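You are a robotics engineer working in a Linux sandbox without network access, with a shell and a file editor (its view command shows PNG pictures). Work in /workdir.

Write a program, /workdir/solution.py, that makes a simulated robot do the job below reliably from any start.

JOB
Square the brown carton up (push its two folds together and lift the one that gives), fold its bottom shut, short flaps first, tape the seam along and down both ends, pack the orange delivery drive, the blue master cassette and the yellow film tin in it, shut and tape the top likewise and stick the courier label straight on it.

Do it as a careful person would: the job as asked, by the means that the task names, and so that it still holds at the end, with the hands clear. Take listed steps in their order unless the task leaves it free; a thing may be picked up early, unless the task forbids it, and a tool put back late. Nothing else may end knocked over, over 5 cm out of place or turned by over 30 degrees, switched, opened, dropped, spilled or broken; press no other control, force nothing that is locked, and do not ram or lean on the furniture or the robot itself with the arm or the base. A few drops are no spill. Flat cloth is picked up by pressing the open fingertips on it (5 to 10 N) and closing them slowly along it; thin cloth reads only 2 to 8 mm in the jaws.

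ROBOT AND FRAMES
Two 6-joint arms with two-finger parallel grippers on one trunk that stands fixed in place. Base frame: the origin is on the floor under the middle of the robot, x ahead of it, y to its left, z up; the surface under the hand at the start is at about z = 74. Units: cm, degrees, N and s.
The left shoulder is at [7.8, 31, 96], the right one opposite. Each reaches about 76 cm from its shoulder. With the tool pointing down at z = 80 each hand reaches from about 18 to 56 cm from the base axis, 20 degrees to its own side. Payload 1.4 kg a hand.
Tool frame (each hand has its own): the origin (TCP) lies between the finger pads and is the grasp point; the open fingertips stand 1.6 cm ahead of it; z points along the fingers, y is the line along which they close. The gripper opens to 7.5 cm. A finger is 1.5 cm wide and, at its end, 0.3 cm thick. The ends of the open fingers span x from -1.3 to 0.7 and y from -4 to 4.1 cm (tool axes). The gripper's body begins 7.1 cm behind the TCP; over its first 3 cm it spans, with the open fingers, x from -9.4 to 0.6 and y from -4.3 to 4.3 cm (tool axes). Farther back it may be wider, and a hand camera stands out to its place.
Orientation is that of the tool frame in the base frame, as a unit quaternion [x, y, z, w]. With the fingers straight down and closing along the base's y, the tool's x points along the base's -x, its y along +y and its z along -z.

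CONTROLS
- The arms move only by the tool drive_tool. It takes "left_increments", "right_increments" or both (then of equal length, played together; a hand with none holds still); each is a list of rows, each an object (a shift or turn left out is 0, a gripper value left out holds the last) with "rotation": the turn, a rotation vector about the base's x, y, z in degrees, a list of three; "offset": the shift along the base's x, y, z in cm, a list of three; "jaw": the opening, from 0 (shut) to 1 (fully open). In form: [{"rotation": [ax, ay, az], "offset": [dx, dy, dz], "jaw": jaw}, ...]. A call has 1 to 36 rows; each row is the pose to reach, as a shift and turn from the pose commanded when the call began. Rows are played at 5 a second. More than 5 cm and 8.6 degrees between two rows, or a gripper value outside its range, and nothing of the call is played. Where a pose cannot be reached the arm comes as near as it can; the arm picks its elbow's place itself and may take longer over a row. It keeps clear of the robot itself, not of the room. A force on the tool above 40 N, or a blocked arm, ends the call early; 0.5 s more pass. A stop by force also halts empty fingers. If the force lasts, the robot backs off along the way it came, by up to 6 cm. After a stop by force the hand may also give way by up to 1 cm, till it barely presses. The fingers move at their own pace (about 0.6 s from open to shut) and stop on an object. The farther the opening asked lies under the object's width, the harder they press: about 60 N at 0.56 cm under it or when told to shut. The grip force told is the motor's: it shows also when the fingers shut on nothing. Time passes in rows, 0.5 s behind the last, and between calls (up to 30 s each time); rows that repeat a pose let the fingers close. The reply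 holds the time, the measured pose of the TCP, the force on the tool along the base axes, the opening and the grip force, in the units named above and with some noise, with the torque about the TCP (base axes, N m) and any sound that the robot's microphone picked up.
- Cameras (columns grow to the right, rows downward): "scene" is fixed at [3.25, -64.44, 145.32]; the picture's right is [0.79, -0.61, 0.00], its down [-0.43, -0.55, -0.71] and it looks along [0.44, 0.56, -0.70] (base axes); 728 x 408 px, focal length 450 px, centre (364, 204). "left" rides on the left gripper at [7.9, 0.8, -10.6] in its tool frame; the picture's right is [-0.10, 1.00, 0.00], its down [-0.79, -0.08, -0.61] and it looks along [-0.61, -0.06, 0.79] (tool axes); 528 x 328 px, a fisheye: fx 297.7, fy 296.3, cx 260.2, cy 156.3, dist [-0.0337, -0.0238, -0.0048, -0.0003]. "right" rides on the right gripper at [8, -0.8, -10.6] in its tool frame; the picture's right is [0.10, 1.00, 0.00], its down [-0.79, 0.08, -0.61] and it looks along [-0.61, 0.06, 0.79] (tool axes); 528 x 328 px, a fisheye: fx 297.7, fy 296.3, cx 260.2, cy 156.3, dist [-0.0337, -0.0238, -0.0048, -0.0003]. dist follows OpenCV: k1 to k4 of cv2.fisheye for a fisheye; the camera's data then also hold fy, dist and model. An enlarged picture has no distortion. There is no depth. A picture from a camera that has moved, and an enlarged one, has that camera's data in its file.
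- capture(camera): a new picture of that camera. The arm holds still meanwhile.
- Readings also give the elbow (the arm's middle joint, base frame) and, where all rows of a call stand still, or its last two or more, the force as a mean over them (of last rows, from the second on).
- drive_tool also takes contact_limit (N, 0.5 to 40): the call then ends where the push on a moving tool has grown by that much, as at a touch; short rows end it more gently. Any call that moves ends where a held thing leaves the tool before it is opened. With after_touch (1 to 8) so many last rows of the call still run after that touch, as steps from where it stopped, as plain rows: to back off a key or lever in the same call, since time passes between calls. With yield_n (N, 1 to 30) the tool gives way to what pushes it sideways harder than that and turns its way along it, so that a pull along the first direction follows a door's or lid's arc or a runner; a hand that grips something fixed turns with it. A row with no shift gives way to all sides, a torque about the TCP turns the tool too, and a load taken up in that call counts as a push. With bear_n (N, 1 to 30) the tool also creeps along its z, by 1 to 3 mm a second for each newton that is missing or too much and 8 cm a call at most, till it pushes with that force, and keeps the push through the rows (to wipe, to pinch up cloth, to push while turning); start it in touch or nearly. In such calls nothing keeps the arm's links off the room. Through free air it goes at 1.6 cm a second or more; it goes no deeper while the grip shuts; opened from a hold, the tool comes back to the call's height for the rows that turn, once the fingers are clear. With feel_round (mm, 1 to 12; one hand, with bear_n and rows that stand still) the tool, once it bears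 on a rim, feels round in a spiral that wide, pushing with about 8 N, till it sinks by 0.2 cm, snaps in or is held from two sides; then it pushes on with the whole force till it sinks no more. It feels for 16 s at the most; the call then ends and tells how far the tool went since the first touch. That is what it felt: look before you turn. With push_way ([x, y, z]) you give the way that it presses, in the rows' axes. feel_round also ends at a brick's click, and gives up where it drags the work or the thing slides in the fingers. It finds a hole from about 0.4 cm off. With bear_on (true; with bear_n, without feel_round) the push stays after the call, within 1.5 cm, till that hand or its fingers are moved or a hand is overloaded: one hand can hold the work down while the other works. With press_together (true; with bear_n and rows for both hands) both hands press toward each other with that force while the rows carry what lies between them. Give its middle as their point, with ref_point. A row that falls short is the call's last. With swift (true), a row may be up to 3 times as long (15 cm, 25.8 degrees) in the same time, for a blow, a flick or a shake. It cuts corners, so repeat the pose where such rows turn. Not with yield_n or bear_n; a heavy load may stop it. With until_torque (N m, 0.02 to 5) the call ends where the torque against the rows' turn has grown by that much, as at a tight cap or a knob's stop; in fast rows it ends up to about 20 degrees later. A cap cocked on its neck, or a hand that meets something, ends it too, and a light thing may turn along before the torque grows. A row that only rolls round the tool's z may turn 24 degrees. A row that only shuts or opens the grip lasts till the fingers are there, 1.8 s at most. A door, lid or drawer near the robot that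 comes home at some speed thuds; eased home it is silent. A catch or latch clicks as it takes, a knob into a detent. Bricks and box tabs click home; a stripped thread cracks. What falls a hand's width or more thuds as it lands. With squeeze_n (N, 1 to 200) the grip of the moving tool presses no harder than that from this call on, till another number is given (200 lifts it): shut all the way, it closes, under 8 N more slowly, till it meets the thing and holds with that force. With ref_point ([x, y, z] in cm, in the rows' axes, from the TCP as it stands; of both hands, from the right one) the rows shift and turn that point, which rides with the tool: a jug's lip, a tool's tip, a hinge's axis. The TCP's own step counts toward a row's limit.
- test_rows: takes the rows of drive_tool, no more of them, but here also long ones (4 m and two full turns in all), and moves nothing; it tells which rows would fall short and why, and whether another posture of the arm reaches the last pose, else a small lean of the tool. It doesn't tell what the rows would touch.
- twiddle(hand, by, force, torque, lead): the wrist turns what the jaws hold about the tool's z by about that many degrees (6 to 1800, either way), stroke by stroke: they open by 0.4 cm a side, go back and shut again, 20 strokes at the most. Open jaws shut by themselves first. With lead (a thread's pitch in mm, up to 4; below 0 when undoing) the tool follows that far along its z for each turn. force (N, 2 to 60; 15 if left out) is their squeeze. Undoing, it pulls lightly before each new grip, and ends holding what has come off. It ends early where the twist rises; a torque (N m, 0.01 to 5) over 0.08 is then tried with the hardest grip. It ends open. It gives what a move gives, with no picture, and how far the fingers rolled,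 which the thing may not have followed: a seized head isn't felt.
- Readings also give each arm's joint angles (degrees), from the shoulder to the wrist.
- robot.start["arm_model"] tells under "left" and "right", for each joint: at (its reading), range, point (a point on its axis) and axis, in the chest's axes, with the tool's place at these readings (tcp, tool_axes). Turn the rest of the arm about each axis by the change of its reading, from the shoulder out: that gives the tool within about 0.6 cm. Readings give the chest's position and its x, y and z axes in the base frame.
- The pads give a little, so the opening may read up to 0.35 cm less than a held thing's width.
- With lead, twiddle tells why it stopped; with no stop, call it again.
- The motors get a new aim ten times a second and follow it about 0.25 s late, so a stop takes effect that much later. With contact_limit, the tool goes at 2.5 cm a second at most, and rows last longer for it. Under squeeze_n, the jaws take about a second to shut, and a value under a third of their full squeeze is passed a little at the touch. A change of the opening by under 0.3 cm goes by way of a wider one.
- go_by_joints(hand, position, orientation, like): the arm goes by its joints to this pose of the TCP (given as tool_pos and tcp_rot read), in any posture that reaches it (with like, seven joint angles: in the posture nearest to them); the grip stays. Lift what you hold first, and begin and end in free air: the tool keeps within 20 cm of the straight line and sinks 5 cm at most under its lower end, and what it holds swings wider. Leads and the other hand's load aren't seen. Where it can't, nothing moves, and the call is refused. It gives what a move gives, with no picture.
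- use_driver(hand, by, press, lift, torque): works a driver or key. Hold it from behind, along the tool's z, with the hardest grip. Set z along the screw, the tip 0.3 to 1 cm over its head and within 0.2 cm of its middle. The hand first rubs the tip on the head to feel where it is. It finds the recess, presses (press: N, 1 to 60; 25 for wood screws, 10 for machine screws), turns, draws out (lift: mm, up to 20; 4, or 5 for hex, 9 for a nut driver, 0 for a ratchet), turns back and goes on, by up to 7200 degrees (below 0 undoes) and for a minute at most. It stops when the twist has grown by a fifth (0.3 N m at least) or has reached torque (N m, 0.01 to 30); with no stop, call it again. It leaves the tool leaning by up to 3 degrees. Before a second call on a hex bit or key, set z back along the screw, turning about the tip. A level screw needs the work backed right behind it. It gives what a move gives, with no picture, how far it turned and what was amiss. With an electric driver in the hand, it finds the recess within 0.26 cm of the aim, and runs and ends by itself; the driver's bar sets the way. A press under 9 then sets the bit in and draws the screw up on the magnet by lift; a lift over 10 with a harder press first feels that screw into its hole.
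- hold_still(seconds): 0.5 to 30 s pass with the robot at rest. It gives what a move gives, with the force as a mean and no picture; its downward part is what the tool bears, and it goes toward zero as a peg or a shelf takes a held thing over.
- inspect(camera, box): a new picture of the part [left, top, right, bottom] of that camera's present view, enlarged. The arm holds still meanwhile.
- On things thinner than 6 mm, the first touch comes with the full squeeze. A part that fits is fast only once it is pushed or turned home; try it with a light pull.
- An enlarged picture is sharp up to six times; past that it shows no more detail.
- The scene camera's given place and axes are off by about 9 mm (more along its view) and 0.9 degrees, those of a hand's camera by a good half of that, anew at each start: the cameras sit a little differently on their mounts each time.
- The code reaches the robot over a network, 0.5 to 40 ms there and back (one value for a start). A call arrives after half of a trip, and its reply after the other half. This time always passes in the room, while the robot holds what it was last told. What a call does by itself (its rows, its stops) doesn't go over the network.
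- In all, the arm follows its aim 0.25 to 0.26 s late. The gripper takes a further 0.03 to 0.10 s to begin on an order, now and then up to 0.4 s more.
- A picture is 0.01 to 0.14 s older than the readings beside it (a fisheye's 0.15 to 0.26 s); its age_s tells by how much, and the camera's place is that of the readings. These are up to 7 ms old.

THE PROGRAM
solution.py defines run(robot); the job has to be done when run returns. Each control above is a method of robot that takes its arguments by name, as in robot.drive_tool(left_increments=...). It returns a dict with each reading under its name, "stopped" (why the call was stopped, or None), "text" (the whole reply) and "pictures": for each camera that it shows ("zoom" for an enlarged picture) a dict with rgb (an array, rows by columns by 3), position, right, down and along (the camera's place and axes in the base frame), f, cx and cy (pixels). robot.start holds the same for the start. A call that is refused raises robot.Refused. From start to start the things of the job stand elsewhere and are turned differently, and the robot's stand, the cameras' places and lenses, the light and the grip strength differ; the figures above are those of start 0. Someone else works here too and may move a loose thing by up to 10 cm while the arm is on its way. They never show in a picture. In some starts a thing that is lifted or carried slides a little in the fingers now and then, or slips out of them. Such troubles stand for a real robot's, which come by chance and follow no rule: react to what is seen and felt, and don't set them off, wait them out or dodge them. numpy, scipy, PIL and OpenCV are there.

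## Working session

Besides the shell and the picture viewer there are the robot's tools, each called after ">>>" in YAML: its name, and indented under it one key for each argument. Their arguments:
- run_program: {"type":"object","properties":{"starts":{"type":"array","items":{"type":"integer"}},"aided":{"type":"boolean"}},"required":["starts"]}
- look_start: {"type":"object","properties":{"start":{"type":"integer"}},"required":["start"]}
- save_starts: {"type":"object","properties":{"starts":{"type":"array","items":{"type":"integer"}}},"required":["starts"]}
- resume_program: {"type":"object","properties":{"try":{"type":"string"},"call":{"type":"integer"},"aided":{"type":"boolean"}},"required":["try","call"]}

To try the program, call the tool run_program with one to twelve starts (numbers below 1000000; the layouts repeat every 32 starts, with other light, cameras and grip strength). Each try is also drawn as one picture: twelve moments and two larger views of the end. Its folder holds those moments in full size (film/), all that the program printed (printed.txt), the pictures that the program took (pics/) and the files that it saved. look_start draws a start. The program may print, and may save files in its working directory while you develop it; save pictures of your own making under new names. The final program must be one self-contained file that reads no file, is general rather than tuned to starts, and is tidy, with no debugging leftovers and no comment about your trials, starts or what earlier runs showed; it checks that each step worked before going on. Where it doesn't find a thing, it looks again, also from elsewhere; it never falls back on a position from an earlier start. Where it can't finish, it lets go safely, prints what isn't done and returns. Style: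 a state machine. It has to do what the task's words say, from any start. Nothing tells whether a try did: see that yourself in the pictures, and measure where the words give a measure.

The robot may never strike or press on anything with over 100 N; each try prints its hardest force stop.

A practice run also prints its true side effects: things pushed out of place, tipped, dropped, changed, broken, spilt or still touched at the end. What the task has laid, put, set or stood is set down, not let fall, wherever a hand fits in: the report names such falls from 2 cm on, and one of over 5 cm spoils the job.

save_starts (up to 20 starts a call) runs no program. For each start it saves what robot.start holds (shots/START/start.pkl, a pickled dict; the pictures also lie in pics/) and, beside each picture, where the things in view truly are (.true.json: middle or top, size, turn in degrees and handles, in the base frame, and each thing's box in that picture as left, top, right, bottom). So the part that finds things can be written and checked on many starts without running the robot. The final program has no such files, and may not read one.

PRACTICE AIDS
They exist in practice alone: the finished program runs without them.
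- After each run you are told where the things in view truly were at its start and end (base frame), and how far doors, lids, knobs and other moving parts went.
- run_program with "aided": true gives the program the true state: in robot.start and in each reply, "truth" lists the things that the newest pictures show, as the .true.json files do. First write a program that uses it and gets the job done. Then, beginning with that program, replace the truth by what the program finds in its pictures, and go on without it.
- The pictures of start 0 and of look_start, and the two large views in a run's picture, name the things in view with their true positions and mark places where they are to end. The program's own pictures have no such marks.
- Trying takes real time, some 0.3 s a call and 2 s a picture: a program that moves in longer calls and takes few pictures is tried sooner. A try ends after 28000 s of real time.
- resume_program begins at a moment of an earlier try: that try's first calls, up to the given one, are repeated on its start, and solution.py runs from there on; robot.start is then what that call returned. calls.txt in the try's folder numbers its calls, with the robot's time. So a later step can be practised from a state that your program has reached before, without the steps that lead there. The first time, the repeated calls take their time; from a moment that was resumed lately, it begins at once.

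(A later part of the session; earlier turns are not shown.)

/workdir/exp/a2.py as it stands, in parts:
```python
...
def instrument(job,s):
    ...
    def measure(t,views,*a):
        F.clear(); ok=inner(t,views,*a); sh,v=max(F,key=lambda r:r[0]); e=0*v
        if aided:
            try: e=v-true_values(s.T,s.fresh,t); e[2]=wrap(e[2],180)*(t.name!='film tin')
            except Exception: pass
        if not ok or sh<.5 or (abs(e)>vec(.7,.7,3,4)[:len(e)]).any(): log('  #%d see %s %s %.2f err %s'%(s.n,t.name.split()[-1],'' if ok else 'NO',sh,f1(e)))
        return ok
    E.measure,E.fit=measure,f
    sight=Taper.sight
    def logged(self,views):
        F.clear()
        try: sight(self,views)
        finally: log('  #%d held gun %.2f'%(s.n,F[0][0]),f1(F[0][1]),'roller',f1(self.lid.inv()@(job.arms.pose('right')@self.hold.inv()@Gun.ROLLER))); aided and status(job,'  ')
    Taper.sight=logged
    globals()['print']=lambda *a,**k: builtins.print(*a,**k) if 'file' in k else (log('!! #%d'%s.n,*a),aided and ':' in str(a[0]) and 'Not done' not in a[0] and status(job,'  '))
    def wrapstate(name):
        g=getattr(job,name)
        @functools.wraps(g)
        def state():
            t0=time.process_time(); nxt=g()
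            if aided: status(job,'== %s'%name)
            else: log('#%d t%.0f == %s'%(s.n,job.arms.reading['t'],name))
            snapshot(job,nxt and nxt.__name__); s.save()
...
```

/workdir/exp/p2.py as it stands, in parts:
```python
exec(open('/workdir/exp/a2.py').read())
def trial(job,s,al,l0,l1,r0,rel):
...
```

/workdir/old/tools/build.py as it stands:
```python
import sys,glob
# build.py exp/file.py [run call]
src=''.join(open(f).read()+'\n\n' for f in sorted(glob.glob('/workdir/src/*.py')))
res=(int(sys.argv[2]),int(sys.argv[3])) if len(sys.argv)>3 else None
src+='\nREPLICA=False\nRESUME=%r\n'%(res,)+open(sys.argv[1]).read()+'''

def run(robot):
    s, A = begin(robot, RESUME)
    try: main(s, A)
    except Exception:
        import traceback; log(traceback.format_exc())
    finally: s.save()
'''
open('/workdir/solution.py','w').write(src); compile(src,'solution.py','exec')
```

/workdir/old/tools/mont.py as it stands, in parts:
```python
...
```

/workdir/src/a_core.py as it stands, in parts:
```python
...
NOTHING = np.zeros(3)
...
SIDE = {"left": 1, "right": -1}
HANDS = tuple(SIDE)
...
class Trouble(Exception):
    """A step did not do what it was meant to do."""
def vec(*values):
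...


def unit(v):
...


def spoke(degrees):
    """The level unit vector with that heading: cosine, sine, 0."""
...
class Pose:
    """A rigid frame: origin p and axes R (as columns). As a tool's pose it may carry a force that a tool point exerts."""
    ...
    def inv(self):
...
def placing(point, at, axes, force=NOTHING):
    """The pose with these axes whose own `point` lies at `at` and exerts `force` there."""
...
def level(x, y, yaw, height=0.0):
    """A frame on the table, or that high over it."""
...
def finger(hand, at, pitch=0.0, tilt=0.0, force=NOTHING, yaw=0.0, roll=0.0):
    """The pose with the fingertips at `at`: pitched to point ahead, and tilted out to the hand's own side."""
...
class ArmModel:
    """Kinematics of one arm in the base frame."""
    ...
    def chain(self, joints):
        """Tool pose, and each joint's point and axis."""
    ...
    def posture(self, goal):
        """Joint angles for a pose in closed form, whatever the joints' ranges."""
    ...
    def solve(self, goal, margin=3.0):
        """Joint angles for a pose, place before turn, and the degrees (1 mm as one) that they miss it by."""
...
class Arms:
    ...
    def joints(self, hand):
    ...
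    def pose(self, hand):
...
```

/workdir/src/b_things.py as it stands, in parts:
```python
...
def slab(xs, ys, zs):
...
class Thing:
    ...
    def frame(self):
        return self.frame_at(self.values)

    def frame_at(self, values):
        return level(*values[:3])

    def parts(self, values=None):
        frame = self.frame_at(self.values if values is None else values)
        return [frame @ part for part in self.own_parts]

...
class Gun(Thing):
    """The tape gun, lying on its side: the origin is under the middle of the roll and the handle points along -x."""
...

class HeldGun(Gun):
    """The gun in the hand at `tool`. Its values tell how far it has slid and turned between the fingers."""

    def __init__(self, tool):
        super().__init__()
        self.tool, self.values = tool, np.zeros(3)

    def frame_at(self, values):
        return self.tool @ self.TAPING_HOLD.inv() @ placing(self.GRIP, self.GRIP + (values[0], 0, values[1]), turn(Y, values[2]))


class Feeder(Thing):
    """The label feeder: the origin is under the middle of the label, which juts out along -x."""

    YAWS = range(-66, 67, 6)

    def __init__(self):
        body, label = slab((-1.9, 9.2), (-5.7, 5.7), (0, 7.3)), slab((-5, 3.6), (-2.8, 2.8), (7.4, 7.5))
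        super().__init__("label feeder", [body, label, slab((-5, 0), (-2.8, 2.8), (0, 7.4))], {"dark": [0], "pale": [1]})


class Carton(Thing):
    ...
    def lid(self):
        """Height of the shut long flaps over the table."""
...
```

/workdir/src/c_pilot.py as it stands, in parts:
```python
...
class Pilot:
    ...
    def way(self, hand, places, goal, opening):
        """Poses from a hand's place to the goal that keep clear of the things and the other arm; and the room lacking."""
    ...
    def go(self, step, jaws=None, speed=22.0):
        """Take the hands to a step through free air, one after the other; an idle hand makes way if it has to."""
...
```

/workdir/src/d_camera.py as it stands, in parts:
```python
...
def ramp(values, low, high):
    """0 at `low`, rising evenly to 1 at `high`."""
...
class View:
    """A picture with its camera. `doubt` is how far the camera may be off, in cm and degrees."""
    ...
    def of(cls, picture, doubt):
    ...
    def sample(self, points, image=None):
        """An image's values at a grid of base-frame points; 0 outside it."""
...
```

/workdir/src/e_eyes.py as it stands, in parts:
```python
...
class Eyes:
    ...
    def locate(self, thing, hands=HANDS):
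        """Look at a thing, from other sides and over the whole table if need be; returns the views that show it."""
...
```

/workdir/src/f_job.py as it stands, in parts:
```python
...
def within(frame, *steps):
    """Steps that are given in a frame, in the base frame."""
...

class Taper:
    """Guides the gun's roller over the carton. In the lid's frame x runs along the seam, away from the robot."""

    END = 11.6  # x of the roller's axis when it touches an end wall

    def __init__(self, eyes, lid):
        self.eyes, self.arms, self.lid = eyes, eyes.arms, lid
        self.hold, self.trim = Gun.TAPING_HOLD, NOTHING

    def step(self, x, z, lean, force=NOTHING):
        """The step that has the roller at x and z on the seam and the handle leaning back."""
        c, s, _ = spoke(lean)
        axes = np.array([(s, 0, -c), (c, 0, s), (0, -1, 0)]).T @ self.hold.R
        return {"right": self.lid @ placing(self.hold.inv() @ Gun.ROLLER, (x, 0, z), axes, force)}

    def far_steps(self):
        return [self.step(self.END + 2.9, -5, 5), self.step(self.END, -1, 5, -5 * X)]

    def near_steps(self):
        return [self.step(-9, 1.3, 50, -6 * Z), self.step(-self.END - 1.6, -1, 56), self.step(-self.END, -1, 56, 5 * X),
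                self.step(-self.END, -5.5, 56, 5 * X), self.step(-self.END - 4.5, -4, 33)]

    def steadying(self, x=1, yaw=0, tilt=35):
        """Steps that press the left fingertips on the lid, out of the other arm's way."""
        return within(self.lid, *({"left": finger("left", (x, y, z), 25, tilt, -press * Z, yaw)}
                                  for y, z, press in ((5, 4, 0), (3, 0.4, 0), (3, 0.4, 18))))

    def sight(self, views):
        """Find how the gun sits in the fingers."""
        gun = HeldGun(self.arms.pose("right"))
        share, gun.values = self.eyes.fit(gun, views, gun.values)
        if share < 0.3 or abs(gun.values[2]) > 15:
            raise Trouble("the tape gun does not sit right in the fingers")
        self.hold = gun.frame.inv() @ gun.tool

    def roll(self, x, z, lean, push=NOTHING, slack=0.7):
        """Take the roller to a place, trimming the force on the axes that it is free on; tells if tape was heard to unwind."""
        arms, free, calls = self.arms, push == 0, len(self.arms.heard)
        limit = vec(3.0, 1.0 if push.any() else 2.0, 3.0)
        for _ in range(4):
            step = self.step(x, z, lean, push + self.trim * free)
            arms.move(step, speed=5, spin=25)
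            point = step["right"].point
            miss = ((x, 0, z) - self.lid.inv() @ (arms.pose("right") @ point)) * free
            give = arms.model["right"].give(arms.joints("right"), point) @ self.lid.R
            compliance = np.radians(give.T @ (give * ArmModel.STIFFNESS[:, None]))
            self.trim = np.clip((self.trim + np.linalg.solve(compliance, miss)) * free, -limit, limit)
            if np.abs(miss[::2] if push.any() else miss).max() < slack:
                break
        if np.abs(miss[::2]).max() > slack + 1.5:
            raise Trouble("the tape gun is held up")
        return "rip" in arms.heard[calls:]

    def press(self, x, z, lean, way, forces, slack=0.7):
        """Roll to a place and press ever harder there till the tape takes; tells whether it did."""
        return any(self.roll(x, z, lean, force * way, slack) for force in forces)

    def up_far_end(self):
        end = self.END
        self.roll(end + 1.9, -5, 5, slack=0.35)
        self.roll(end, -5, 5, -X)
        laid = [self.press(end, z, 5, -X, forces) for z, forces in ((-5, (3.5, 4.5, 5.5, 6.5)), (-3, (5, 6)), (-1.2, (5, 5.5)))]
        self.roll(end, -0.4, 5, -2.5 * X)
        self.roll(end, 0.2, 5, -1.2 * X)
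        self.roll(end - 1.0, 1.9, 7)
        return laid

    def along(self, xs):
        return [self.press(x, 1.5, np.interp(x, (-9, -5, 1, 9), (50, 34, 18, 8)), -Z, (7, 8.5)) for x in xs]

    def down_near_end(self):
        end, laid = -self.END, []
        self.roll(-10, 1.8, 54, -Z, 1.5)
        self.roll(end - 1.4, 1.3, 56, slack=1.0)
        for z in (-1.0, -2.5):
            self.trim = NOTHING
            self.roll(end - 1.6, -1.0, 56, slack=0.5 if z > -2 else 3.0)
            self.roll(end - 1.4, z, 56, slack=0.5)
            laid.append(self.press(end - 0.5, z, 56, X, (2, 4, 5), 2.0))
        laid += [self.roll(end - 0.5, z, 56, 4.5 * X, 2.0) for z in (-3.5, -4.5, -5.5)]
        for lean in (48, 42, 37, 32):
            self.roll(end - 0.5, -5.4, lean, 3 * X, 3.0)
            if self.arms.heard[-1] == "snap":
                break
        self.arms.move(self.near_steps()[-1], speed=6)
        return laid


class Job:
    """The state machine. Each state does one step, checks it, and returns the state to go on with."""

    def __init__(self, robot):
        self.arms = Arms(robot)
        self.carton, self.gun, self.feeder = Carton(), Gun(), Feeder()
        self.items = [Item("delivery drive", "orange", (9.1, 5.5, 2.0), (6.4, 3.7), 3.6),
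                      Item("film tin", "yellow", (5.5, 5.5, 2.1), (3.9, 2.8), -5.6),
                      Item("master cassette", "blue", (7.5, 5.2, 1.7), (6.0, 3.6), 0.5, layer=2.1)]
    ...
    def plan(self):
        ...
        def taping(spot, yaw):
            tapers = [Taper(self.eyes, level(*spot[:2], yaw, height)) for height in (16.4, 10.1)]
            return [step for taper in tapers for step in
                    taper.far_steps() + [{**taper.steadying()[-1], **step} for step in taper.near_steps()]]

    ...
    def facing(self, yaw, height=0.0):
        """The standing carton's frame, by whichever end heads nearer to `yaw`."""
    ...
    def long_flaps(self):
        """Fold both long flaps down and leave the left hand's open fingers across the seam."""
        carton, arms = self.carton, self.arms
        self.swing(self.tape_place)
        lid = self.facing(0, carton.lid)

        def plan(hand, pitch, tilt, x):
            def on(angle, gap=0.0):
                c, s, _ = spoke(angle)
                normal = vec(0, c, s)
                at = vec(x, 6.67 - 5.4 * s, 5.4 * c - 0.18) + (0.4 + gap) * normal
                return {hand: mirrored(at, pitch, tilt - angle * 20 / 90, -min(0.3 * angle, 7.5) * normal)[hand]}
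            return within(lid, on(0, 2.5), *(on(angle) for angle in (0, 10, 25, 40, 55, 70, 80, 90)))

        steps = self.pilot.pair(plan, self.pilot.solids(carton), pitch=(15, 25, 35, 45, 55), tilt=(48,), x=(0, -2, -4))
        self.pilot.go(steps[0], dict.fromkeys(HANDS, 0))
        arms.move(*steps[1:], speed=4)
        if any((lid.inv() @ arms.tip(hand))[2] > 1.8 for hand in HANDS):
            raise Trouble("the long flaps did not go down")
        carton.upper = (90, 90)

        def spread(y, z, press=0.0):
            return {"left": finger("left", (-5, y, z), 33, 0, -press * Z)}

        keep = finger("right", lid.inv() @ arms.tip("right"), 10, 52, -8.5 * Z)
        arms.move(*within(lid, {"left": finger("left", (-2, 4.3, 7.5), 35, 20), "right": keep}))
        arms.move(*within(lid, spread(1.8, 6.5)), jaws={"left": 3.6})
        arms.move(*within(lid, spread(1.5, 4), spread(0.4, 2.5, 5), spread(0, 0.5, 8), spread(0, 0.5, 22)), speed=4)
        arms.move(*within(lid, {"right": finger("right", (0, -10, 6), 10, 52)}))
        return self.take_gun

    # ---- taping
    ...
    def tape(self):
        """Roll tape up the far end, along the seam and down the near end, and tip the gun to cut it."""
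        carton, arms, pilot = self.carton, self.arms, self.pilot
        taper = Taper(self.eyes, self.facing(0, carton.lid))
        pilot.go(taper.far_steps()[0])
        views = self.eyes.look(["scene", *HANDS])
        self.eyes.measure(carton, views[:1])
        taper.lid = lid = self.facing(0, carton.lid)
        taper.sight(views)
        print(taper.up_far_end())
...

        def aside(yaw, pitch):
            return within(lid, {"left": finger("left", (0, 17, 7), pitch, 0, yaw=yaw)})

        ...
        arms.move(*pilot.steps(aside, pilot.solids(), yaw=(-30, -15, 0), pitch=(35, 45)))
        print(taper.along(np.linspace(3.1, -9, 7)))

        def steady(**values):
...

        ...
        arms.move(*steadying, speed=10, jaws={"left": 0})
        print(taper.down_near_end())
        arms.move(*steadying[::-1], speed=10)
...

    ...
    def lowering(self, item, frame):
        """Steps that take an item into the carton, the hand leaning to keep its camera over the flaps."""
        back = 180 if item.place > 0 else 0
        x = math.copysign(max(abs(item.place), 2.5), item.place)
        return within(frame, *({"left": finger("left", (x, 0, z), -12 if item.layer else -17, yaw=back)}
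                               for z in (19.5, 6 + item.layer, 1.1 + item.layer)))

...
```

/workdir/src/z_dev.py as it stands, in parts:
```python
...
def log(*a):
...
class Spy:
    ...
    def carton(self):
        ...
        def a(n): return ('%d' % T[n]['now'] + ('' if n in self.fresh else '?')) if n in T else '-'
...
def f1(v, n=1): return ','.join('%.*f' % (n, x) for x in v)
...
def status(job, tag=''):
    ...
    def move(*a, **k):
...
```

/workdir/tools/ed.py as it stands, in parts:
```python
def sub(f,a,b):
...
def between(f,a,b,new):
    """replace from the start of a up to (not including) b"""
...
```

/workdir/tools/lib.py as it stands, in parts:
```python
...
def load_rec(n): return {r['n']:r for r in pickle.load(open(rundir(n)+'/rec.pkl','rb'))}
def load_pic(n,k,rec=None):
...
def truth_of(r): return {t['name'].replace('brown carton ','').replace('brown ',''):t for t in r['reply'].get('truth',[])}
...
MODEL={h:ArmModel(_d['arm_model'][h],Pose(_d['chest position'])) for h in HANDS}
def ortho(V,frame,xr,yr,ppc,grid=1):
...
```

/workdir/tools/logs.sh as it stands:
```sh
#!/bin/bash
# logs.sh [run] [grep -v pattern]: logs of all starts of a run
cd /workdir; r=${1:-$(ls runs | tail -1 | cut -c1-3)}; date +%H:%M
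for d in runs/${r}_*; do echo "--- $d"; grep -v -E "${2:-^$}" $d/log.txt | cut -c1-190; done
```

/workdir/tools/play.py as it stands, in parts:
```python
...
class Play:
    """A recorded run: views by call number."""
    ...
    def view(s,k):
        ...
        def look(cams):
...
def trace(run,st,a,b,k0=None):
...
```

>>> resume_program:
  try: "060_start2"
  call: 204
  aided: true

```text
start 2: the program ran to its end; ended at 318 s after 40 calls; force stops 0; side effects: cc carton back bottom is still touched; cc carton front bottom is still touched; cc gun is still touched; picture: runs/064_start2/film.png
truly, at the start (base frame, cm): brown carton middle [39.4, -21.0, 74.2], turned -83.0 degrees; orange delivery drive middle [31.7, -2.7, 75.0], turned -84.0 degrees; brown carton inside top [35.2, -21.5, 80.8], turned -83.0 degrees; blue master cassette middle [40.3, -2.5, 74.8], turned -101.0 degrees; yellow film tin middle [49.2, -4.3, 75.0], turned 149.0 degrees; courier label middle [57.5, 8.2, 81.5], turned -79.0 degrees; brown carton left bottom flap middle [31.3, -18.4, 74.8], turned to 0.0 degrees (shut 90.0, open 0.0); brown carton front bottom flap middle [31.3, -22.0, 74.2], turned to 0.0 degrees (shut 90.0, open 0.0); brown carton left wall middle [39.0, -17.5, 74.8], turned to 2.0 degrees (shut 90.0, open 0.0); brown carton back bottom flap middle [32.8, -34.9, 75.0], turned to 0.0 degrees (shut 90.0, open 0.0); brown carton left top flap middle [46.7, -16.6, 74.8], turned to 0.0 degrees (shut 90.0, open 0.0); brown carton back wall middle [40.9, -33.9, 75.0], turned to 178.0 degrees (shut 90.0, open 0.0); brown carton front top flap middle [47.5, -20.1, 74.2], turned to 0.0 degrees (shut 90.0, open 0.0); yellow t-shirt middle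 [47.8, 46.3, 77.2], its own corners (two of the hem, then the upper outer ends) [[45.4, 43.6, 74.1], [46.4, 49.4, 74.1], [44.9, 55.4, 74.1], [52.4, 41.6, 74.1]], the middle of its top edge [49.0, 48.0, 79.8], 20% lying open; brown carton back top flap middle [49.0, -33.0, 75.0], turned to 0.0 degrees (shut 90.0, open 0.0); carton leaflet middle [71.7, -25.0, 87.3], turned -88.0 degrees
truly, at the end (base frame, cm): brown carton middle [38.7, -8.9, 85.4], turned -29.0 degrees; orange delivery drive middle [32.0, 44.7, 75.0], turned -66.0 degrees; brown carton inside top [41.9, -3.1, 89.6], turned -29.0 degrees; blue master cassette middle [44.3, 34.2, 74.8], turned -61.0 degrees; yellow film tin middle [49.8, 26.3, 75.0], turned -180.0 degrees; courier label middle [57.5, 8.2, 81.5], turned -79.0 degrees; brown carton left bottom flap middle [36.0, 0.0, 89.1], turned to 103.2 degrees (shut 90.0, open 0.0); brown carton back bottom flap middle [44.1, -0.5, 90.2], turned to 90.7 degrees (shut 90.0, open 0.0); brown carton left wall middle [33.3, 1.7, 85.4], turned to 86.9 degrees (shut 90.0, open 0.0); brown carton front bottom flap middle [40.3, -6.0, 90.2], turned to 90.8 degrees (shut 90.0, open 0.0); red tape gun middle [54.3, -8.4, 121.7], turned 9.0 degrees; brown carton back wall middle [45.7, 2.4, 85.4], turned to 93.1 degrees (shut 90.0, open 0.0); brown carton left top flap middle [33.3, 1.7, 77.6], turned to 0.0 degrees (shut 90.0, open 0.0); brown carton back top flap middle [45.7, 2.4, 77.3], turned to 0.3 degrees (shut 90.0, open 0.0); brown carton right wall middle [51.1, -8.2, 85.4], turned to 86.9 degrees (shut 90.0, open 0.0); label feeder middle [60.8, 8.8, 77.7], turned -79.0 degrees
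truly, parts that move: brown carton left bottom flap turns from 90 (shut) to 0 (open) degrees: 0 at the start, 0 to 103.9 on the way, 103.2 at the end; brown carton front bottom flap turns from 90 (shut) to 0 (open) degrees: 0 at the start, 0 to 90.8 on the way, 90.8 at the end; brown carton left wall turns from 90 (shut) to 0 (open) degrees: 2 at the start, 2 to 86.9 on the way, 86.9 at the end; brown carton back bottom flap turns from 90 (shut) to 0 (open) degrees: 0 at the start, 0 to 90.8 on the way, 90.7 at the end; brown carton left top flap turns from 90 (shut) to 0 (open) degrees: 0 at the start, 0 to 0 on the way, 0 at the end; brown carton back wall turns from 90 (shut) to 0 (open) degrees: 178 at the start, 93.1 to 178 on the way, 93.1 at the end; brown carton front top flap turns from 90 (shut) to 0 (open) degrees: 0 at the start, 0 to 0 on the way, 0 at the end; brown carton back top flap turns from 90 (shut) to 0 (open) degrees: 0 at the start, 0 to 0.6 on the way, 0.3 at the end
```

```bash
cd /workdir && tools/logs.sh | sed 's/ d[-0-9.]* dir[-0-9]* yaw[-0-9.]* F[-0-9.,]* box[-0-9.,]*//;s/want.*a[0-9]* f/f/'; python3 tools/mont.py tmp/a.png runs/064_start2/my/*left.png -c 5 -s 2 --crop 200 110 360 290
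```

```text
08:26
--- runs/064_start2
#205 f0.0 | true 14.0,0.2,3.1 
#206 f0.0 | true 8.7,2.6,2.2 
#207 f4.0 | true 8.3,2.1,1.2 
#209 f0.0 | true 8.8,2.4,2.6 
#210 f4.0 | true 8.2,1.8,1.2 RIP
#211 f7.0 | true 7.8,1.6,1.2 
#212 f7.0 | true 6.3,2.1,1.2 
#214 f0.0 | true 5.5,2.2,2.5 
#216 f0.0 | true 5.6,-2.4,2.2 
#217 f4.0 | true 5.1,-3.1,1.2 
#218 f7.0 | true 4.9,-2.4,1.1 
#219 f7.0 | true 3.1,-2.2,1.2 
#221 f0.0 | true 2.0,-2.3,2.4 
#223 f0.0 | true 2.6,0.0,2.5 
  #224 heard: snap, rip
#224 f4.0 | true 2.5,-0.1,1.2 snap, rip
#225 f7.0 | true 2.6,0.0,1.2 
  #228 heard: snap
#231 f0.0 | true 13.2,0.1,-5.0 
#232 f1.0 | true 11.8,0.1,-4.8 
#233 f4.0 | true 11.6,0.0,-4.7 RIP
#234 f7.0 | true 11.7,-0.4,-3.0 
#235 f7.0 | true 11.7,-0.5,-1.6 RIP
#236 f2.5 | true 11.5,0.2,-0.3 
#237 f1.2 | true 11.2,0.2,0.5 
#238 f0.0 | true 9.9,0.7,1.5 
#239 f7.0 | true 8.5,-1.3,1.2 RIP
#240 f7.0 | true 7.7,0.1,1.2 RIP
#241 f7.0 | true 5.1,0.1,1.2 RIP
#242 f7.0 | true 3.3,0.0,1.2 RIP
  #243 heard: snap
```

View /workdir/tmp/a.png

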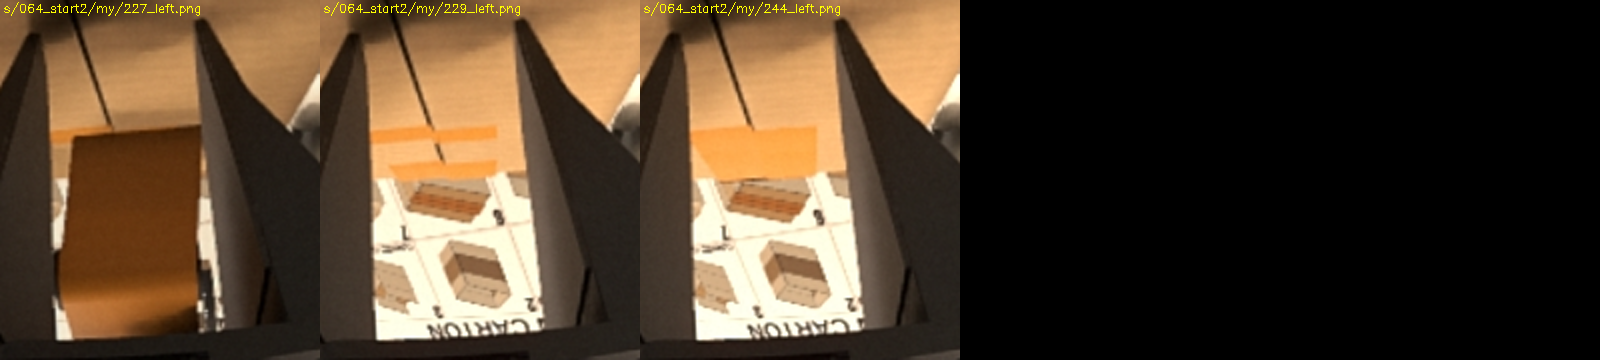

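```bash
cd /workdir
tail -12 runs/060_start2/log.txt | cut -c1-220; python3 - <<'E'
import sys; sys.path.insert(0,'/workdir/tools')
from play import *
trace(60,2,303,308,278)
rec=load_rec((60,2))
for k in (305,306,307,308): print(k,rec[k]['reply']['left_joint angles'],rec[k]['reply']['left_elbow'],truth_of(rec[k]).get('orange delivery drive'))
E
python3 tools/mont.py tmp/a.png runs/060_start2/my/309_scene.png runs/060_start2/film/11_430s.png -c 2
```

```text
  #249 heard: snap
!! #250 [True, False, False, False, False]
#251 t329 == tape L[1.3,5.2,4.2] F0,-0,-0 w0.0| R[-16.4,1.2,-3.0] F-0.5,-1.0,-0.0 w2.2|  true -16.3,2.1,-3.5 a33|  box 42.2,-3.3,85.4 y62 r-0 p180 th87 bot 101/101/90/90 top 0/0/1?/0
#265 t356 == lay_gun_down L[-13.7,3.6,6.6] F-1,0,1 w7.4| R[-7.1,-14.8,4.1] F0,-0,0 w7.5|  box 42.3,-3.3,85.4 y62 r0 p180 th87 bot 101/101?/90/90 top 0/0/1/0
#278 t384 == turn_over L[-13.3,7.5,13.0] F-0,1,2 w7.5| R[-12.5,-12.1,10.7] F0,-0,-1 w7.5|  box 43.5,-3.5,79.0 y-100 r-0 p0 th87 bot 100/101/90/90 top 0/1/1/1
  #307 the left forearm leant on something, up to 5 N
  #308 left hand out of reach, approached as far as the arm can: row 1 (row 1: the arm can't take that pose from this posture; short by 0.0 cm and 3.0 degrees)
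  #308 the left forearm leant on something, up to 5 N
!! #308 pack: a pose was out of reach
#308 t430    L[3.7,-0.7,-7.6] F0,-0,-0 w6.5|  box 39.1,5.6,79.0 y-39 r-0 p-0 th87 bot 100?/101/90?/90? top 0/1/0/1
!! #309 Not done: pack and the steps after it.
cpu 37
#303 n1 l 30.8,45.1,0.2 F-1,-0,-0 r 34.9,-35.7,20.9 F-0,-0,-1 box 38.4,6.5,79.0 y-41 r-0 p-0 th87 bot 100?/101/90?/90? top 0/1/0/1 
#304 n3 l 30.8,45.0,4.3 F1,1,-3 r 34.9,-35.7,21.0 F-0,0,-1 box 38.4,6.5,79.0 y-41 r-0 p-0 th87 bot 100?/101/90?/90? top 0/1/0/1 
#305 n33 l 40.1,9.5,18.9 F-3,2,-3 r 34.9,-35.7,21.0 F1,0,-1 box 38.4,6.5,79.0 y-41 r-0 p-0 th87 bot 100?/101/90?/90? top 0/1/0/1 
#306 n7 l 40.0,9.5,5.5 F-0,0,-1 r 34.9,-35.7,21.0 F0,-0,0 box 38.4,6.5,79.0 y-41 r-0 p-0 th87 bot 100?/101/90?/90? top 0/1/0/1 
#307 n7 l 40.9,8.3,2.1 F-4,4,4 r 34.9,-35.7,21.0 F-1,0,-1 box 38.6,6.4,79.2 y-41 r0 p2 th87 bot 100?/101/90?/90? top 0/1/0/1 
#308 n1 l 41.0,8.1,2.2 F-0,-0,-0 r 34.9,-35.7,21.0 F-1,0,-0 box 39.1,5.6,79.0 y-39 r-0 p-0 th87 bot 100?/101/90?/90? top 0/1/0/1 
305 [43.5, 27.4, 0.0, 81.3, 69.7, 104.3, -85.1] [16.29, 20.3, 119.41] {'name': 'orange delivery drive', 'centre': [41.1, 9.5, 93.6], 'size': [9.5, 5.5, 2.0], 'yaw': 49.0, 'tilt': 1, 'foot_top_z': [92.5, 94.7]}
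306 [43.6, 37.2, 0.0, 98.0, 43.4, 104.3, -85.0] [18.99, 17.6, 117.0] {'name': 'orange delivery drive', 'centre': [41.1, 9.4, 80.3], 'size': [9.5, 5.5, 2.0], 'yaw': 49.0, 'tilt': 1, 'foot_top_z': [79.2, 81.4]}
307 [43.9, 41.6, 0.0, 99.3, 34.4, 104.3, -84.8] [20.11, 16.49, 115.7] {'name': 'orange delivery drive', 'centre': [42.2, 8.3, 77.1], 'size': [9.5, 5.5, 2.0], 'yaw': 49.0, 'tilt': 4, 'foot_top_z': [75.8, 78.3]}
308 [43.8, 41.4, 0.0, 99.2, 34.2, 103.7, -84.9] [20.11, 16.51, 115.79] {'name': 'orange delivery drive', 'centre': [42.6, 7.8, 76.4], 'size': [9.5, 5.5, 2.0], 'yaw': 50.0, 'tilt': 6, 'foot_top_z': [74.9, 77.9]}
```

View /workdir/tmp/a.png

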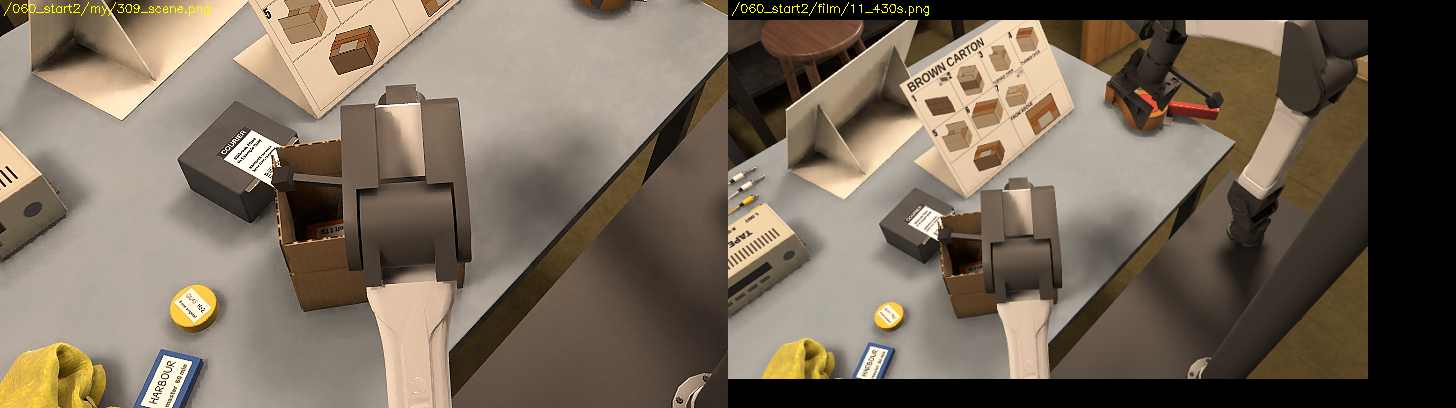

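```bash
cd /workdir && python3 - <<'E'
import sys; sys.path.insert(0,'tools')
from ed import *
print(open('tools/ed.py').read())
E
```

```text
def sub(f,a,b):
    f=__import__('glob').glob('/workdir/src/%s_*.py'%f)[0] if len(f)==1 else f
    s=open(f).read(); assert s.count(a)==1,(f,a[:60],s.count(a)); open(f,'w').write(s.replace(a,b))
def between(f,a,b,new):
    """replace from the start of a up to (not including) b"""
    f=__import__('glob').glob('/workdir/src/%s_*.py'%f)[0] if len(f)==1 else f
    s=open(f).read(); assert s.count(a)==1,(f,a,s.count(a)); i=s.index(a); j=s.index(b,i+len(a)) if b else len(s); open(f,'w').write(s[:i]+new+s[j:])
```

```bash
cd /workdir && python3 - <<'E'
import sys; sys.path.insert(0,'tools')
from ed import *
between('b','class HeldGun','class Feeder','')
sub('b','''        return self.frame_at(self.values)

    def frame_at(self, values):
        return level(*values[:3])
''','''        return level(*self.values[:3])
''')
sub('b','frame = self.frame_at(self.values if values is None else values)','frame = self.frame if values is None else level(*values)')
between('f','class Taper:','class Job:','''class Taper:
    """Guides the gun's roller over the carton. In the lid's frame x runs along the seam, away from the robot."""

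    END = 11.6  # x of the roller's axis when it touches an end wall
    PUSH = 7.0
    ROLLER = Gun.TAPING_HOLD.inv() @ Gun.ROLLER

    def __init__(self, arms, lid):
        self.arms, self.lid, self.trim = arms, lid, NOTHING

    def step(self, x, z, lean, force=NOTHING):
        """The step that has the roller at x and z on the seam and the handle leaning back."""
        c, s, _ = spoke(lean)
        axes = np.array([(s, 0, -c), (c, 0, s), (0, -1, 0)]).T @ Gun.TAPING_HOLD.R
        return {"right": self.lid @ placing(self.ROLLER, (x, 0, z), axes, force)}

    def far_steps(self):
        return [self.step(8.5, 2.8, 8), self.step(self.END + 2.9, -5, 5), self.step(self.END, -1, 5, -self.PUSH * X)]

    def near_steps(self):
        end, push = -self.END, self.PUSH * X
        return [self.step(-9, 1.3, 50, -6 * Z), self.step(end - 1.6, -1, 56), self.step(end, -1, 56, push),
                self.step(end, -5.5, 56, push), self.step(end - 4.5, -4, 33)]

    def steadying(self, x=1, yaw=0, tilt=35):
        """Steps that press the left fingertips on the lid, out of the other arm's way."""
        return within(self.lid, *({"left": finger("left", (x, y, z), 25, tilt, -press * Z, yaw)}
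                                  for y, z, press in ((5, 4, 0), (3, 0.4, 0), (3, 0.4, 21))))

    def roller(self):
        return self.lid.inv() @ (self.arms.pose("right") @ self.ROLLER)

    def sight(self, bare, view):
        """Allow for how far off the seam the roller shows in the left hand's view; `bare` is that view without the gun."""
        ys, (x, y, z) = np.arange(-70, 71) / 10, self.roller()

        def across(view, image, xs, zs):
            return view.sample(self.lid @ slab(xs, zs, ys).reshape(-1, len(ys), 3)[..., (0, 2, 1)], image.astype(np.float32))

        light = np.log(across(bare, bare.light * bare.seen, range(1, 6), [0]).mean(0) + 0.01)
        dip = (np.minimum(np.roll(light, 4), np.roll(light, -4)) - light) * (np.abs(ys) < 2.5)
        seam = ys[dip.argmax()] if dip.max() > 0.08 else 0.0
        changed = ramp(np.abs(np.log((view.smooth + 9) / (bare.smooth + 9))).max(-1), 0.2, 0.4)
        tape = np.minimum(changed, ramp(view.strength, 0.3, 0.5))
        band = across(view, (2 * tape - 1) * view.seen, [x - 1.2], z + np.linspace(-0.3, 1.2, 6)).mean(0)
        match = np.convolve(band, np.ones(49) / 49, "same")
        if match.max() < 0.3:
            raise Trouble("the tape gun's roller does not show over the seam")
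        middle = ys[match > match.max() - 0.01].mean()
        self.lid = self.lid @ Pose((seam + y - middle) * Y)

    def roll(self, x, z, lean, push=NOTHING, slack=0.7):
        """Take the roller to a place, trimming the force on the axes that it is free on; tells if tape was heard to unwind."""
        arms, free, calls = self.arms, push == 0, len(self.arms.heard)
        limit = vec(3.0, 1.0 if push.any() else 2.0, 3.0)
        for _ in range(4):
            arms.move(self.step(x, z, lean, push + self.trim * free), speed=5, spin=25)
            miss = ((x, 0, z) - self.roller()) * free
            give = arms.model["right"].give(arms.joints("right"), self.ROLLER) @ self.lid.R
            compliance = np.radians(give.T @ (give * ArmModel.STIFFNESS[:, None]))
            self.trim = np.clip((self.trim + np.linalg.solve(compliance, miss)) * free, -limit, limit)
            if np.abs(miss[::2] if push.any() else miss).max() < slack:
                break
        if np.abs(miss[::2]).max() > slack + 1.5:
            raise Trouble("the tape gun is held up")
        return "rip" in " ".join(arms.heard[calls:])

    @staticmethod
    def check(unwound, least, where):
        if sum(unwound) < least:
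            raise Trouble(f"the tape did not take {where}")

    def up_far_end(self):
        end = self.END
        self.arms.move(self.step(end + 2.9, 2.8, 5), speed=8)
        self.roll(end + 2.4, -5, 5, slack=0.4)
        self.roll(end, -5, 5, -1.5 * X)
        self.lid = self.lid @ Pose(np.clip(self.roller()[0] - end, -1.5, 1.5) * X)
        self.check([self.roll(end, z, 5, -self.PUSH * X) for z in (-5, -4, -3, -2, -1.2)], 2, "on the far end")
        self.roll(end, -0.4, 5, -2.5 * X)
        self.roll(end, 0.2, 5, -1.2 * X)
        self.roll(end - 1.0, 1.9, 7)
        self.roll(9.2, 1.9, 7, slack=0.5)
        self.roll(9.2, 1.4, 8, -3 * Z)

    def along(self, xs):
        leans = np.interp(xs, (-9, -5, 1, 9), (50, 34, 18, 8))
        self.check([self.roll(x, 1.5, lean, -self.PUSH * Z) for x, lean in zip(xs, leans)], len(xs) - 2, "along the seam")

    def down_near_end(self):
        """The gun's cheek catches on the wall's edge, so the roller hops over it. Then the gun tips till its blade cuts."""
        arms, end, push = self.arms, -self.END, self.PUSH * X
        self.roll(-10, 1.8, 54, -Z, 1.5)
        self.roll(end - 1.4, 1.3, 56, slack=1.0)
        self.trim = NOTHING
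        self.roll(end - 1.4, -1.0, 56, slack=0.5)
        unwound = [self.roll(end, -1.0, 56, share * push, 2.0) for share in (0.3, 1.0)]
        self.trim = NOTHING
        self.roll(end - 1.0, -1.0, 56, slack=3.0)
        self.roll(end - 1.0, -2.5, 56, slack=0.6)
        unwound += [self.roll(end, z, 56, share * push, 1.0) for z, share in ((-2.5, 0.3), (-2.6, 1), (-3.6, 1), (-4.6, 1), (-5.4, 1))]
        calls = len(arms.heard)
        for lean in (48, 42, 37, 32):
            if "snap" not in " ".join(arms.heard[calls:]):
                self.roll(end, -5.2, lean, 4 * X, 3.0)
        arms.move(self.near_steps()[-1], speed=6)
        self.check(unwound, 2, "on the near end")


''')
sub('f','Taper(self.eyes, level(','Taper(self.arms, level(')
between('f','''        taper = Taper(self.eyes, self.facing''','''        def aside(''','''        lid = self.facing(0, carton.lid)
        taper, bare = Taper(arms, lid), self.eyes.look(["left"])
        pilot.go(taper.step(11, 7, 8))
        arms.move(taper.far_steps()[0], speed=6)
        taper.sight(*bare, *self.eyes.look(["left"]))
        taper.up_far_end()
        taper.along((9.0, 7.7, 6.3, 5.0))

''')
sub('f','print(taper.along(np.linspace(3.1, -9, 7)))','taper.along(np.linspace(3.1, -9.2, 7))')
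sub('f','print(taper.down_near_end())','taper.down_near_end()')
sub('f','''(0, -10, 6), 10, 52)}))
''','''(0, -10, 6), 10, 52)}))
        self.eyes.locate(carton, ["right"])
''')
between('exp/a2.py','    sight=Taper.sight',"    globals()['print']",'''    sight=Taper.sight
    def logged(self,*views):
        before=self.lid; sight(self,*views); log('  #%d sight shift %.1f roller'%(s.n,(before.inv()@self.lid.p)[1]),f1(self.roller())); aided and status(job,'  ')
    Taper.sight=logged; check=Taper.check
    Taper.check=staticmethod(lambda u,n,w:(log('  #%d'%s.n,w,''.join('.x'[int(k)] for k in u)),check(u,n,w)))
''')
E
cat > tmp/t3.py <<'E'
import sys; sys.path.insert(0,'tools')
from play import *
P=Play(64,2); P.state(199); bare=P.view(229)
P=Play(63,2); P.state(199)
for k in (220,222,225):
    v=P.view(k); t=Taper(P.A,P.job.facing(0,P.job.carton.lid)); r0=t.roller(); t.sight(bare,v); print(k,r0,t.roller())
E
python3 tmp/t3.py; cat tools/lib.py | head -20
```

```text
220 [9.05 0.14 1.94] [ 9.05 -0.2   1.94]
222 [ 9.18 -0.12  1.15] [ 9.18 -0.5   1.15]
225 [7.94 0.01 0.96] [ 7.94 -0.15  0.96]
import glob as _g
for _f in sorted(_g.glob('/workdir/src/*.py')): exec(compile(open(_f).read(),_f,'exec'))
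import json
def load_start(n):
    d=pickle.load(open(f'/workdir/shots/{n}/start.pkl','rb')); T={}
    for c in ['scene','left','right']:
        for t in json.load(open(f'/workdir/shots/{n}/pics/000_{c}.true.json'))['things']: T[t['name'].replace('brown carton ','').replace('brown ','')]=t
    return d,T
def rundir(n): return glob.glob('/workdir/runs/%03d_start%d'%n if isinstance(n,tuple) else '/workdir/runs/%03d_*'%n)[0]
def load_rec(n): return {r['n']:r for r in pickle.load(open(rundir(n)+'/rec.pkl','rb'))}
def load_pic(n,k,rec=None):
    r=(rec or load_rec(n))[k]; p=dict(next(iter(r['reply']['pictures'].values())))
    p['rgb']=cv2.imread(glob.glob(rundir(n)+'/my/%03d_*.png'%k)[0])[:,:,::-1].copy(); return p
def truth_of(r): return {t['name'].replace('brown carton ','').replace('brown ',''):t for t in r['reply'].get('truth',[])}
_d,_=load_start(0)
MODEL={h:ArmModel(_d['arm_model'][h],Pose(_d['chest position'])) for h in HANDS}
def ortho(V,frame,xr,yr,ppc,grid=1):
    xs=np.arange(xr[0],xr[1],1/ppc); ys=np.arange(yr[0],yr[1],1/ppc)
    g=np.stack([*np.meshgrid(xs,ys),np.zeros((len(ys),len(xs)))],-1)
    im=V.sample(frame@g)[:,:,::-1].copy(); ov=im.copy()
```

```bash
cd /workdir && cat > tmp/t5.py <<'E'
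import sys; sys.path.insert(0,'tools')
from play import *
# find pictures where the other arm's wrist is seen from the side
out=[]
for run,st in ((60,2),(60,11),(58,5)):
    P=Play(run,st); P.state(150)
    for k in P.shots:
        cam=P.rec[k]['args']['camera']; P.A.reading=next(P.rec[j]['reply'] for j in range(k,-1,-1) if j in P.rec and 'left_tool_pos' in P.rec[j]['reply'])
        p=next(iter(P.rec[k]['reply']['pictures'].values()))
        for h in HANDS:
            if h==cam: continue
            pose,pts,ax=P.A.model[h].chain(P.A.joints(h)); d=pts[4]-p['position']; z=d@p['along']
            if z>0 and abs(p['f']*d@p['right']/z)<p['cx']*.9 and abs(p['f']*d@p['down']/z)<p['cy']*.7: out.append((abs(unit(d)@ax[4]),p['f']/np.linalg.norm(d),run,st,k,h))
out=[o for o in out if o[0]<.35]; out.sort(key=lambda o:-o[1]); print(out[:6]); ims=[]
for _,_,run,st,k,h in out[:4]:
    P=Play(run,st); P.state(150); v=P.view(k) if P.rec[k]['name']=='capture' else View.of(load_pic((run,st),k),(1,1))
    P.A.reading=next(P.rec[j]['reply'] for j in range(k,-1,-1) if j in P.rec and 'left_tool_pos' in P.rec[j]['reply'])
    pose,pts,ax=P.A.model[h].chain(P.A.joints(h)); w=pose@ArmModel.WRIST; out_=ax[4]*np.sign(ax[4]@np.cross(pose.R[:,2],ax[3]*np.sign(ax[3][1]))); 
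    F=Pose(w,np.array([out_,pose.R[:,2],np.cross(out_,pose.R[:,2])]).T); ims.append(ortho(v,F,(-11,11),(-8,14),18,2))
cv2.imwrite('tmp/a.png',np.hstack(ims))
E
python3 tmp/t5.py
```

```text
[(np.float64(0.14660027384233912), np.float64(17.87981808736775), 58, 5, 175, 'right'), (np.float64(0.25762811037546346), np.float64(11.325308134136028), 60, 11, 7, 'right'), (np.float64(0.0749190331269236), np.float64(10.800512715733417), 58, 5, 8, 'right'), (np.float64(0.2603128926249349), np.float64(7.347632607310711), 60, 2, 170, 'right'), (np.float64(0.22703752732699958), np.float64(7.282867019986229), 60, 2, 202, 'left'), (np.float64(0.24114292765786596), np.float64(7.078654744576184), 60, 2, 278, 'right')]
```

View /workdir/tmp/a.png

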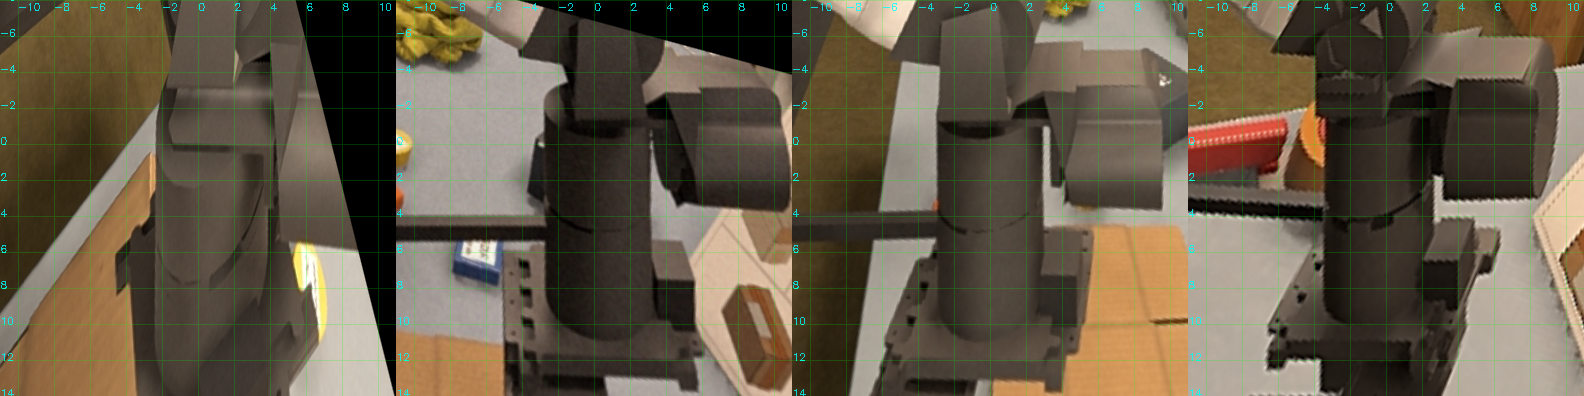

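```bash
cd /workdir && python3 - <<'E'
import sys; sys.path.insert(0,'tools')
from ed import *
exec(open('tools/lib.py').read())
for h in HANDS:
    m=MODEL[h]; pose,p,a=m.chain(m.posture(finger(h,(45,31*SIDE[h],85)))); print(h,a[4],p[4]-pose.p,p[3]-pose.p)
sub('f','''        back = 180 if item.place > 0 else 0
        x = math.copysign(max(abs(item.place), 2.5), item.place)
        return within(frame, *({"left": finger("left", (x, 0, z), -12 if item.layer else -17, yaw=back)}
                               for z in (19.5, 6 + item.layer, 1.1 + item.layer)))''','''        end = np.sign(item.place)
        x = end * max(abs(item.place), 2.5)
        return within(frame, *({"left": finger("left", (x, -1.1, z), -12 if item.layer else -17, -11 * end, yaw=90 + 90 * end)}
                               for z in (20, 6 + item.layer, 2.1 + item.layer)))''')
sub('f','to keep its camera over the flaps','to keep its camera and wrist off the flaps')
E
python3 tools/build.py exp/a2.py 60:2 278 -r=0 -v=pack,short_flaps,lay_gun_down,stick_label -t=pack
```

```text
left [1.   0.02 0.  ] [ 8.35  0.09 16.63] [ 4.4  -0.01 24.03]
right [-1.    0.02  0.  ] [ 8.35 -0.1  16.62] [ 4.4   0.   24.02]
```

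>>> resume_program:
  try: "060_start2"
  call: 278
  aided: true

```text
start 2: the program ran to its end; ended at 566 s after 122 calls; force stops 0; side effects: cc carton back top is still touched; cc carton front top is still touched; picture: runs/065_start2/film.png
truly, at the start (base frame, cm): brown carton middle [39.4, -21.0, 74.2], turned -83.0 degrees; orange delivery drive middle [31.7, -2.7, 75.0], turned -84.0 degrees; brown carton inside top [35.2, -21.5, 80.8], turned -83.0 degrees; blue master cassette middle [40.3, -2.5, 74.8], turned -101.0 degrees; yellow film tin middle [49.2, -4.3, 75.0], turned 149.0 degrees; courier label middle [57.5, 8.2, 81.5], turned -79.0 degrees; brown carton left bottom flap middle [31.3, -18.4, 74.8], turned to 0.0 degrees (shut 90.0, open 0.0); brown carton front bottom flap middle [31.3, -22.0, 74.2], turned to 0.0 degrees (shut 90.0, open 0.0); brown carton left wall middle [39.0, -17.5, 74.8], turned to 2.0 degrees (shut 90.0, open 0.0); brown carton back bottom flap middle [32.8, -34.9, 75.0], turned to 0.0 degrees (shut 90.0, open 0.0); brown carton left top flap middle [46.7, -16.6, 74.8], turned to 0.0 degrees (shut 90.0, open 0.0); brown carton back wall middle [40.9, -33.9, 75.0], turned to 178.0 degrees (shut 90.0, open 0.0); brown carton front top flap middle [47.5, -20.1, 74.2], turned to 0.0 degrees (shut 90.0, open 0.0); yellow t-shirt middle [47.8, 46.3, 77.2], its own corners (two of the hem, then the upper outer ends) [[45.4, 43.6, 74.1], [46.4, 49.4, 74.1], [44.9, 55.4, 74.1], [52.4, 41.6, 74.1]], the middle of its top edge [49.0, 48.0, 79.8], 20% lying open; brown carton back top flap middle [49.0, -33.0, 75.0], turned to 0.0 degrees (shut 90.0, open 0.0); carton leaflet middle [71.7, -25.0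, 87.3], turned -88.0 degrees
truly, at the end (base frame, cm): brown carton middle [39.9, -9.1, 79.0], turned 153.0 degrees; orange delivery drive middle [45.5, -5.6, 75.7], turned -30.0 degrees; blue master cassette middle [43.1, -4.4, 77.6], turned -30.0 degrees; courier label middle [57.5, 8.2, 81.5], turned -79.0 degrees; brown carton right top flap middle [36.6, 0.3, 83.2], turned to 93.5 degrees (shut 90.0, open 0.0); brown carton back top flap middle [43.9, 0.2, 84.6], turned to 76.5 degrees (shut 90.0, open 0.0); brown carton right wall middle [33.5, 1.6, 79.0], turned to 87.0 degrees (shut 90.0, open 0.0); brown carton front top flap middle [41.4, -6.1, 84.2], turned to 83.1 degrees (shut 90.0, open 0.0); brown carton back wall middle [45.4, 3.1, 79.0], turned to 93.0 degrees (shut 90.0, open 0.0); brown carton right bottom flap middle [36.6, 0.3, 74.6], turned to 90.0 degrees (shut 90.0, open 0.0); brown carton left top flap middle [48.7, -6.2, 83.4], turned to 90.1 degrees (shut 90.0, open 0.0); brown carton back bottom flap middle [43.9, 0.2, 74.2], turned to 90.3 degrees (shut 90.0, open 0.0); brown carton left bottom flap middle [48.7, -6.2, 74.6], turned to 89.9 degrees (shut 90.0, open 0.0); brown carton left wall middle [51.7, -7.6, 79.0], turned to 87.0 degrees (shut 90.0, open 0.0); label feeder middle [60.8, 8.8, 77.7], turned -79.0 degrees; carton leaflet middle [71.7, -25.0, 87.3], turned -88.0 degrees
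truly, parts that move: brown carton left bottom flap turns from 90 (shut) to 0 (open) degrees: 0 at the start, 0 to 102 on the way, 89.9 at the end; brown carton front bottom flap turns from 90 (shut) to 0 (open) degrees: 0 at the start, 0 to 90.7 on the way, 90.6 at the end; brown carton left wall turns from 90 (shut) to 0 (open) degrees: 2 at the start, 2 to 87 on the way, 87 at the end; brown carton back bottom flap turns from 90 (shut) to 0 (open) degrees: 0 at the start, 0 to 90.7 on the way, 90.3 at the end; brown carton left top flap turns from 90 (shut) to 0 (open) degrees: 0 at the start, 0 to 146.4 on the way, 90.1 at the end; brown carton back wall turns from 90 (shut) to 0 (open) degrees: 178 at the start, 93 to 178 on the way, 93 at the end; brown carton front top flap turns from 90 (shut) to 0 (open) degrees: 0 at the start, 0 to 90.4 on the way, 83.1 at the end; brown carton back top flap turns from 90 (shut) to 0 (open) degrees: 0 at the start, -1.5 to 90.5 on the way, 76.5 at the end
```

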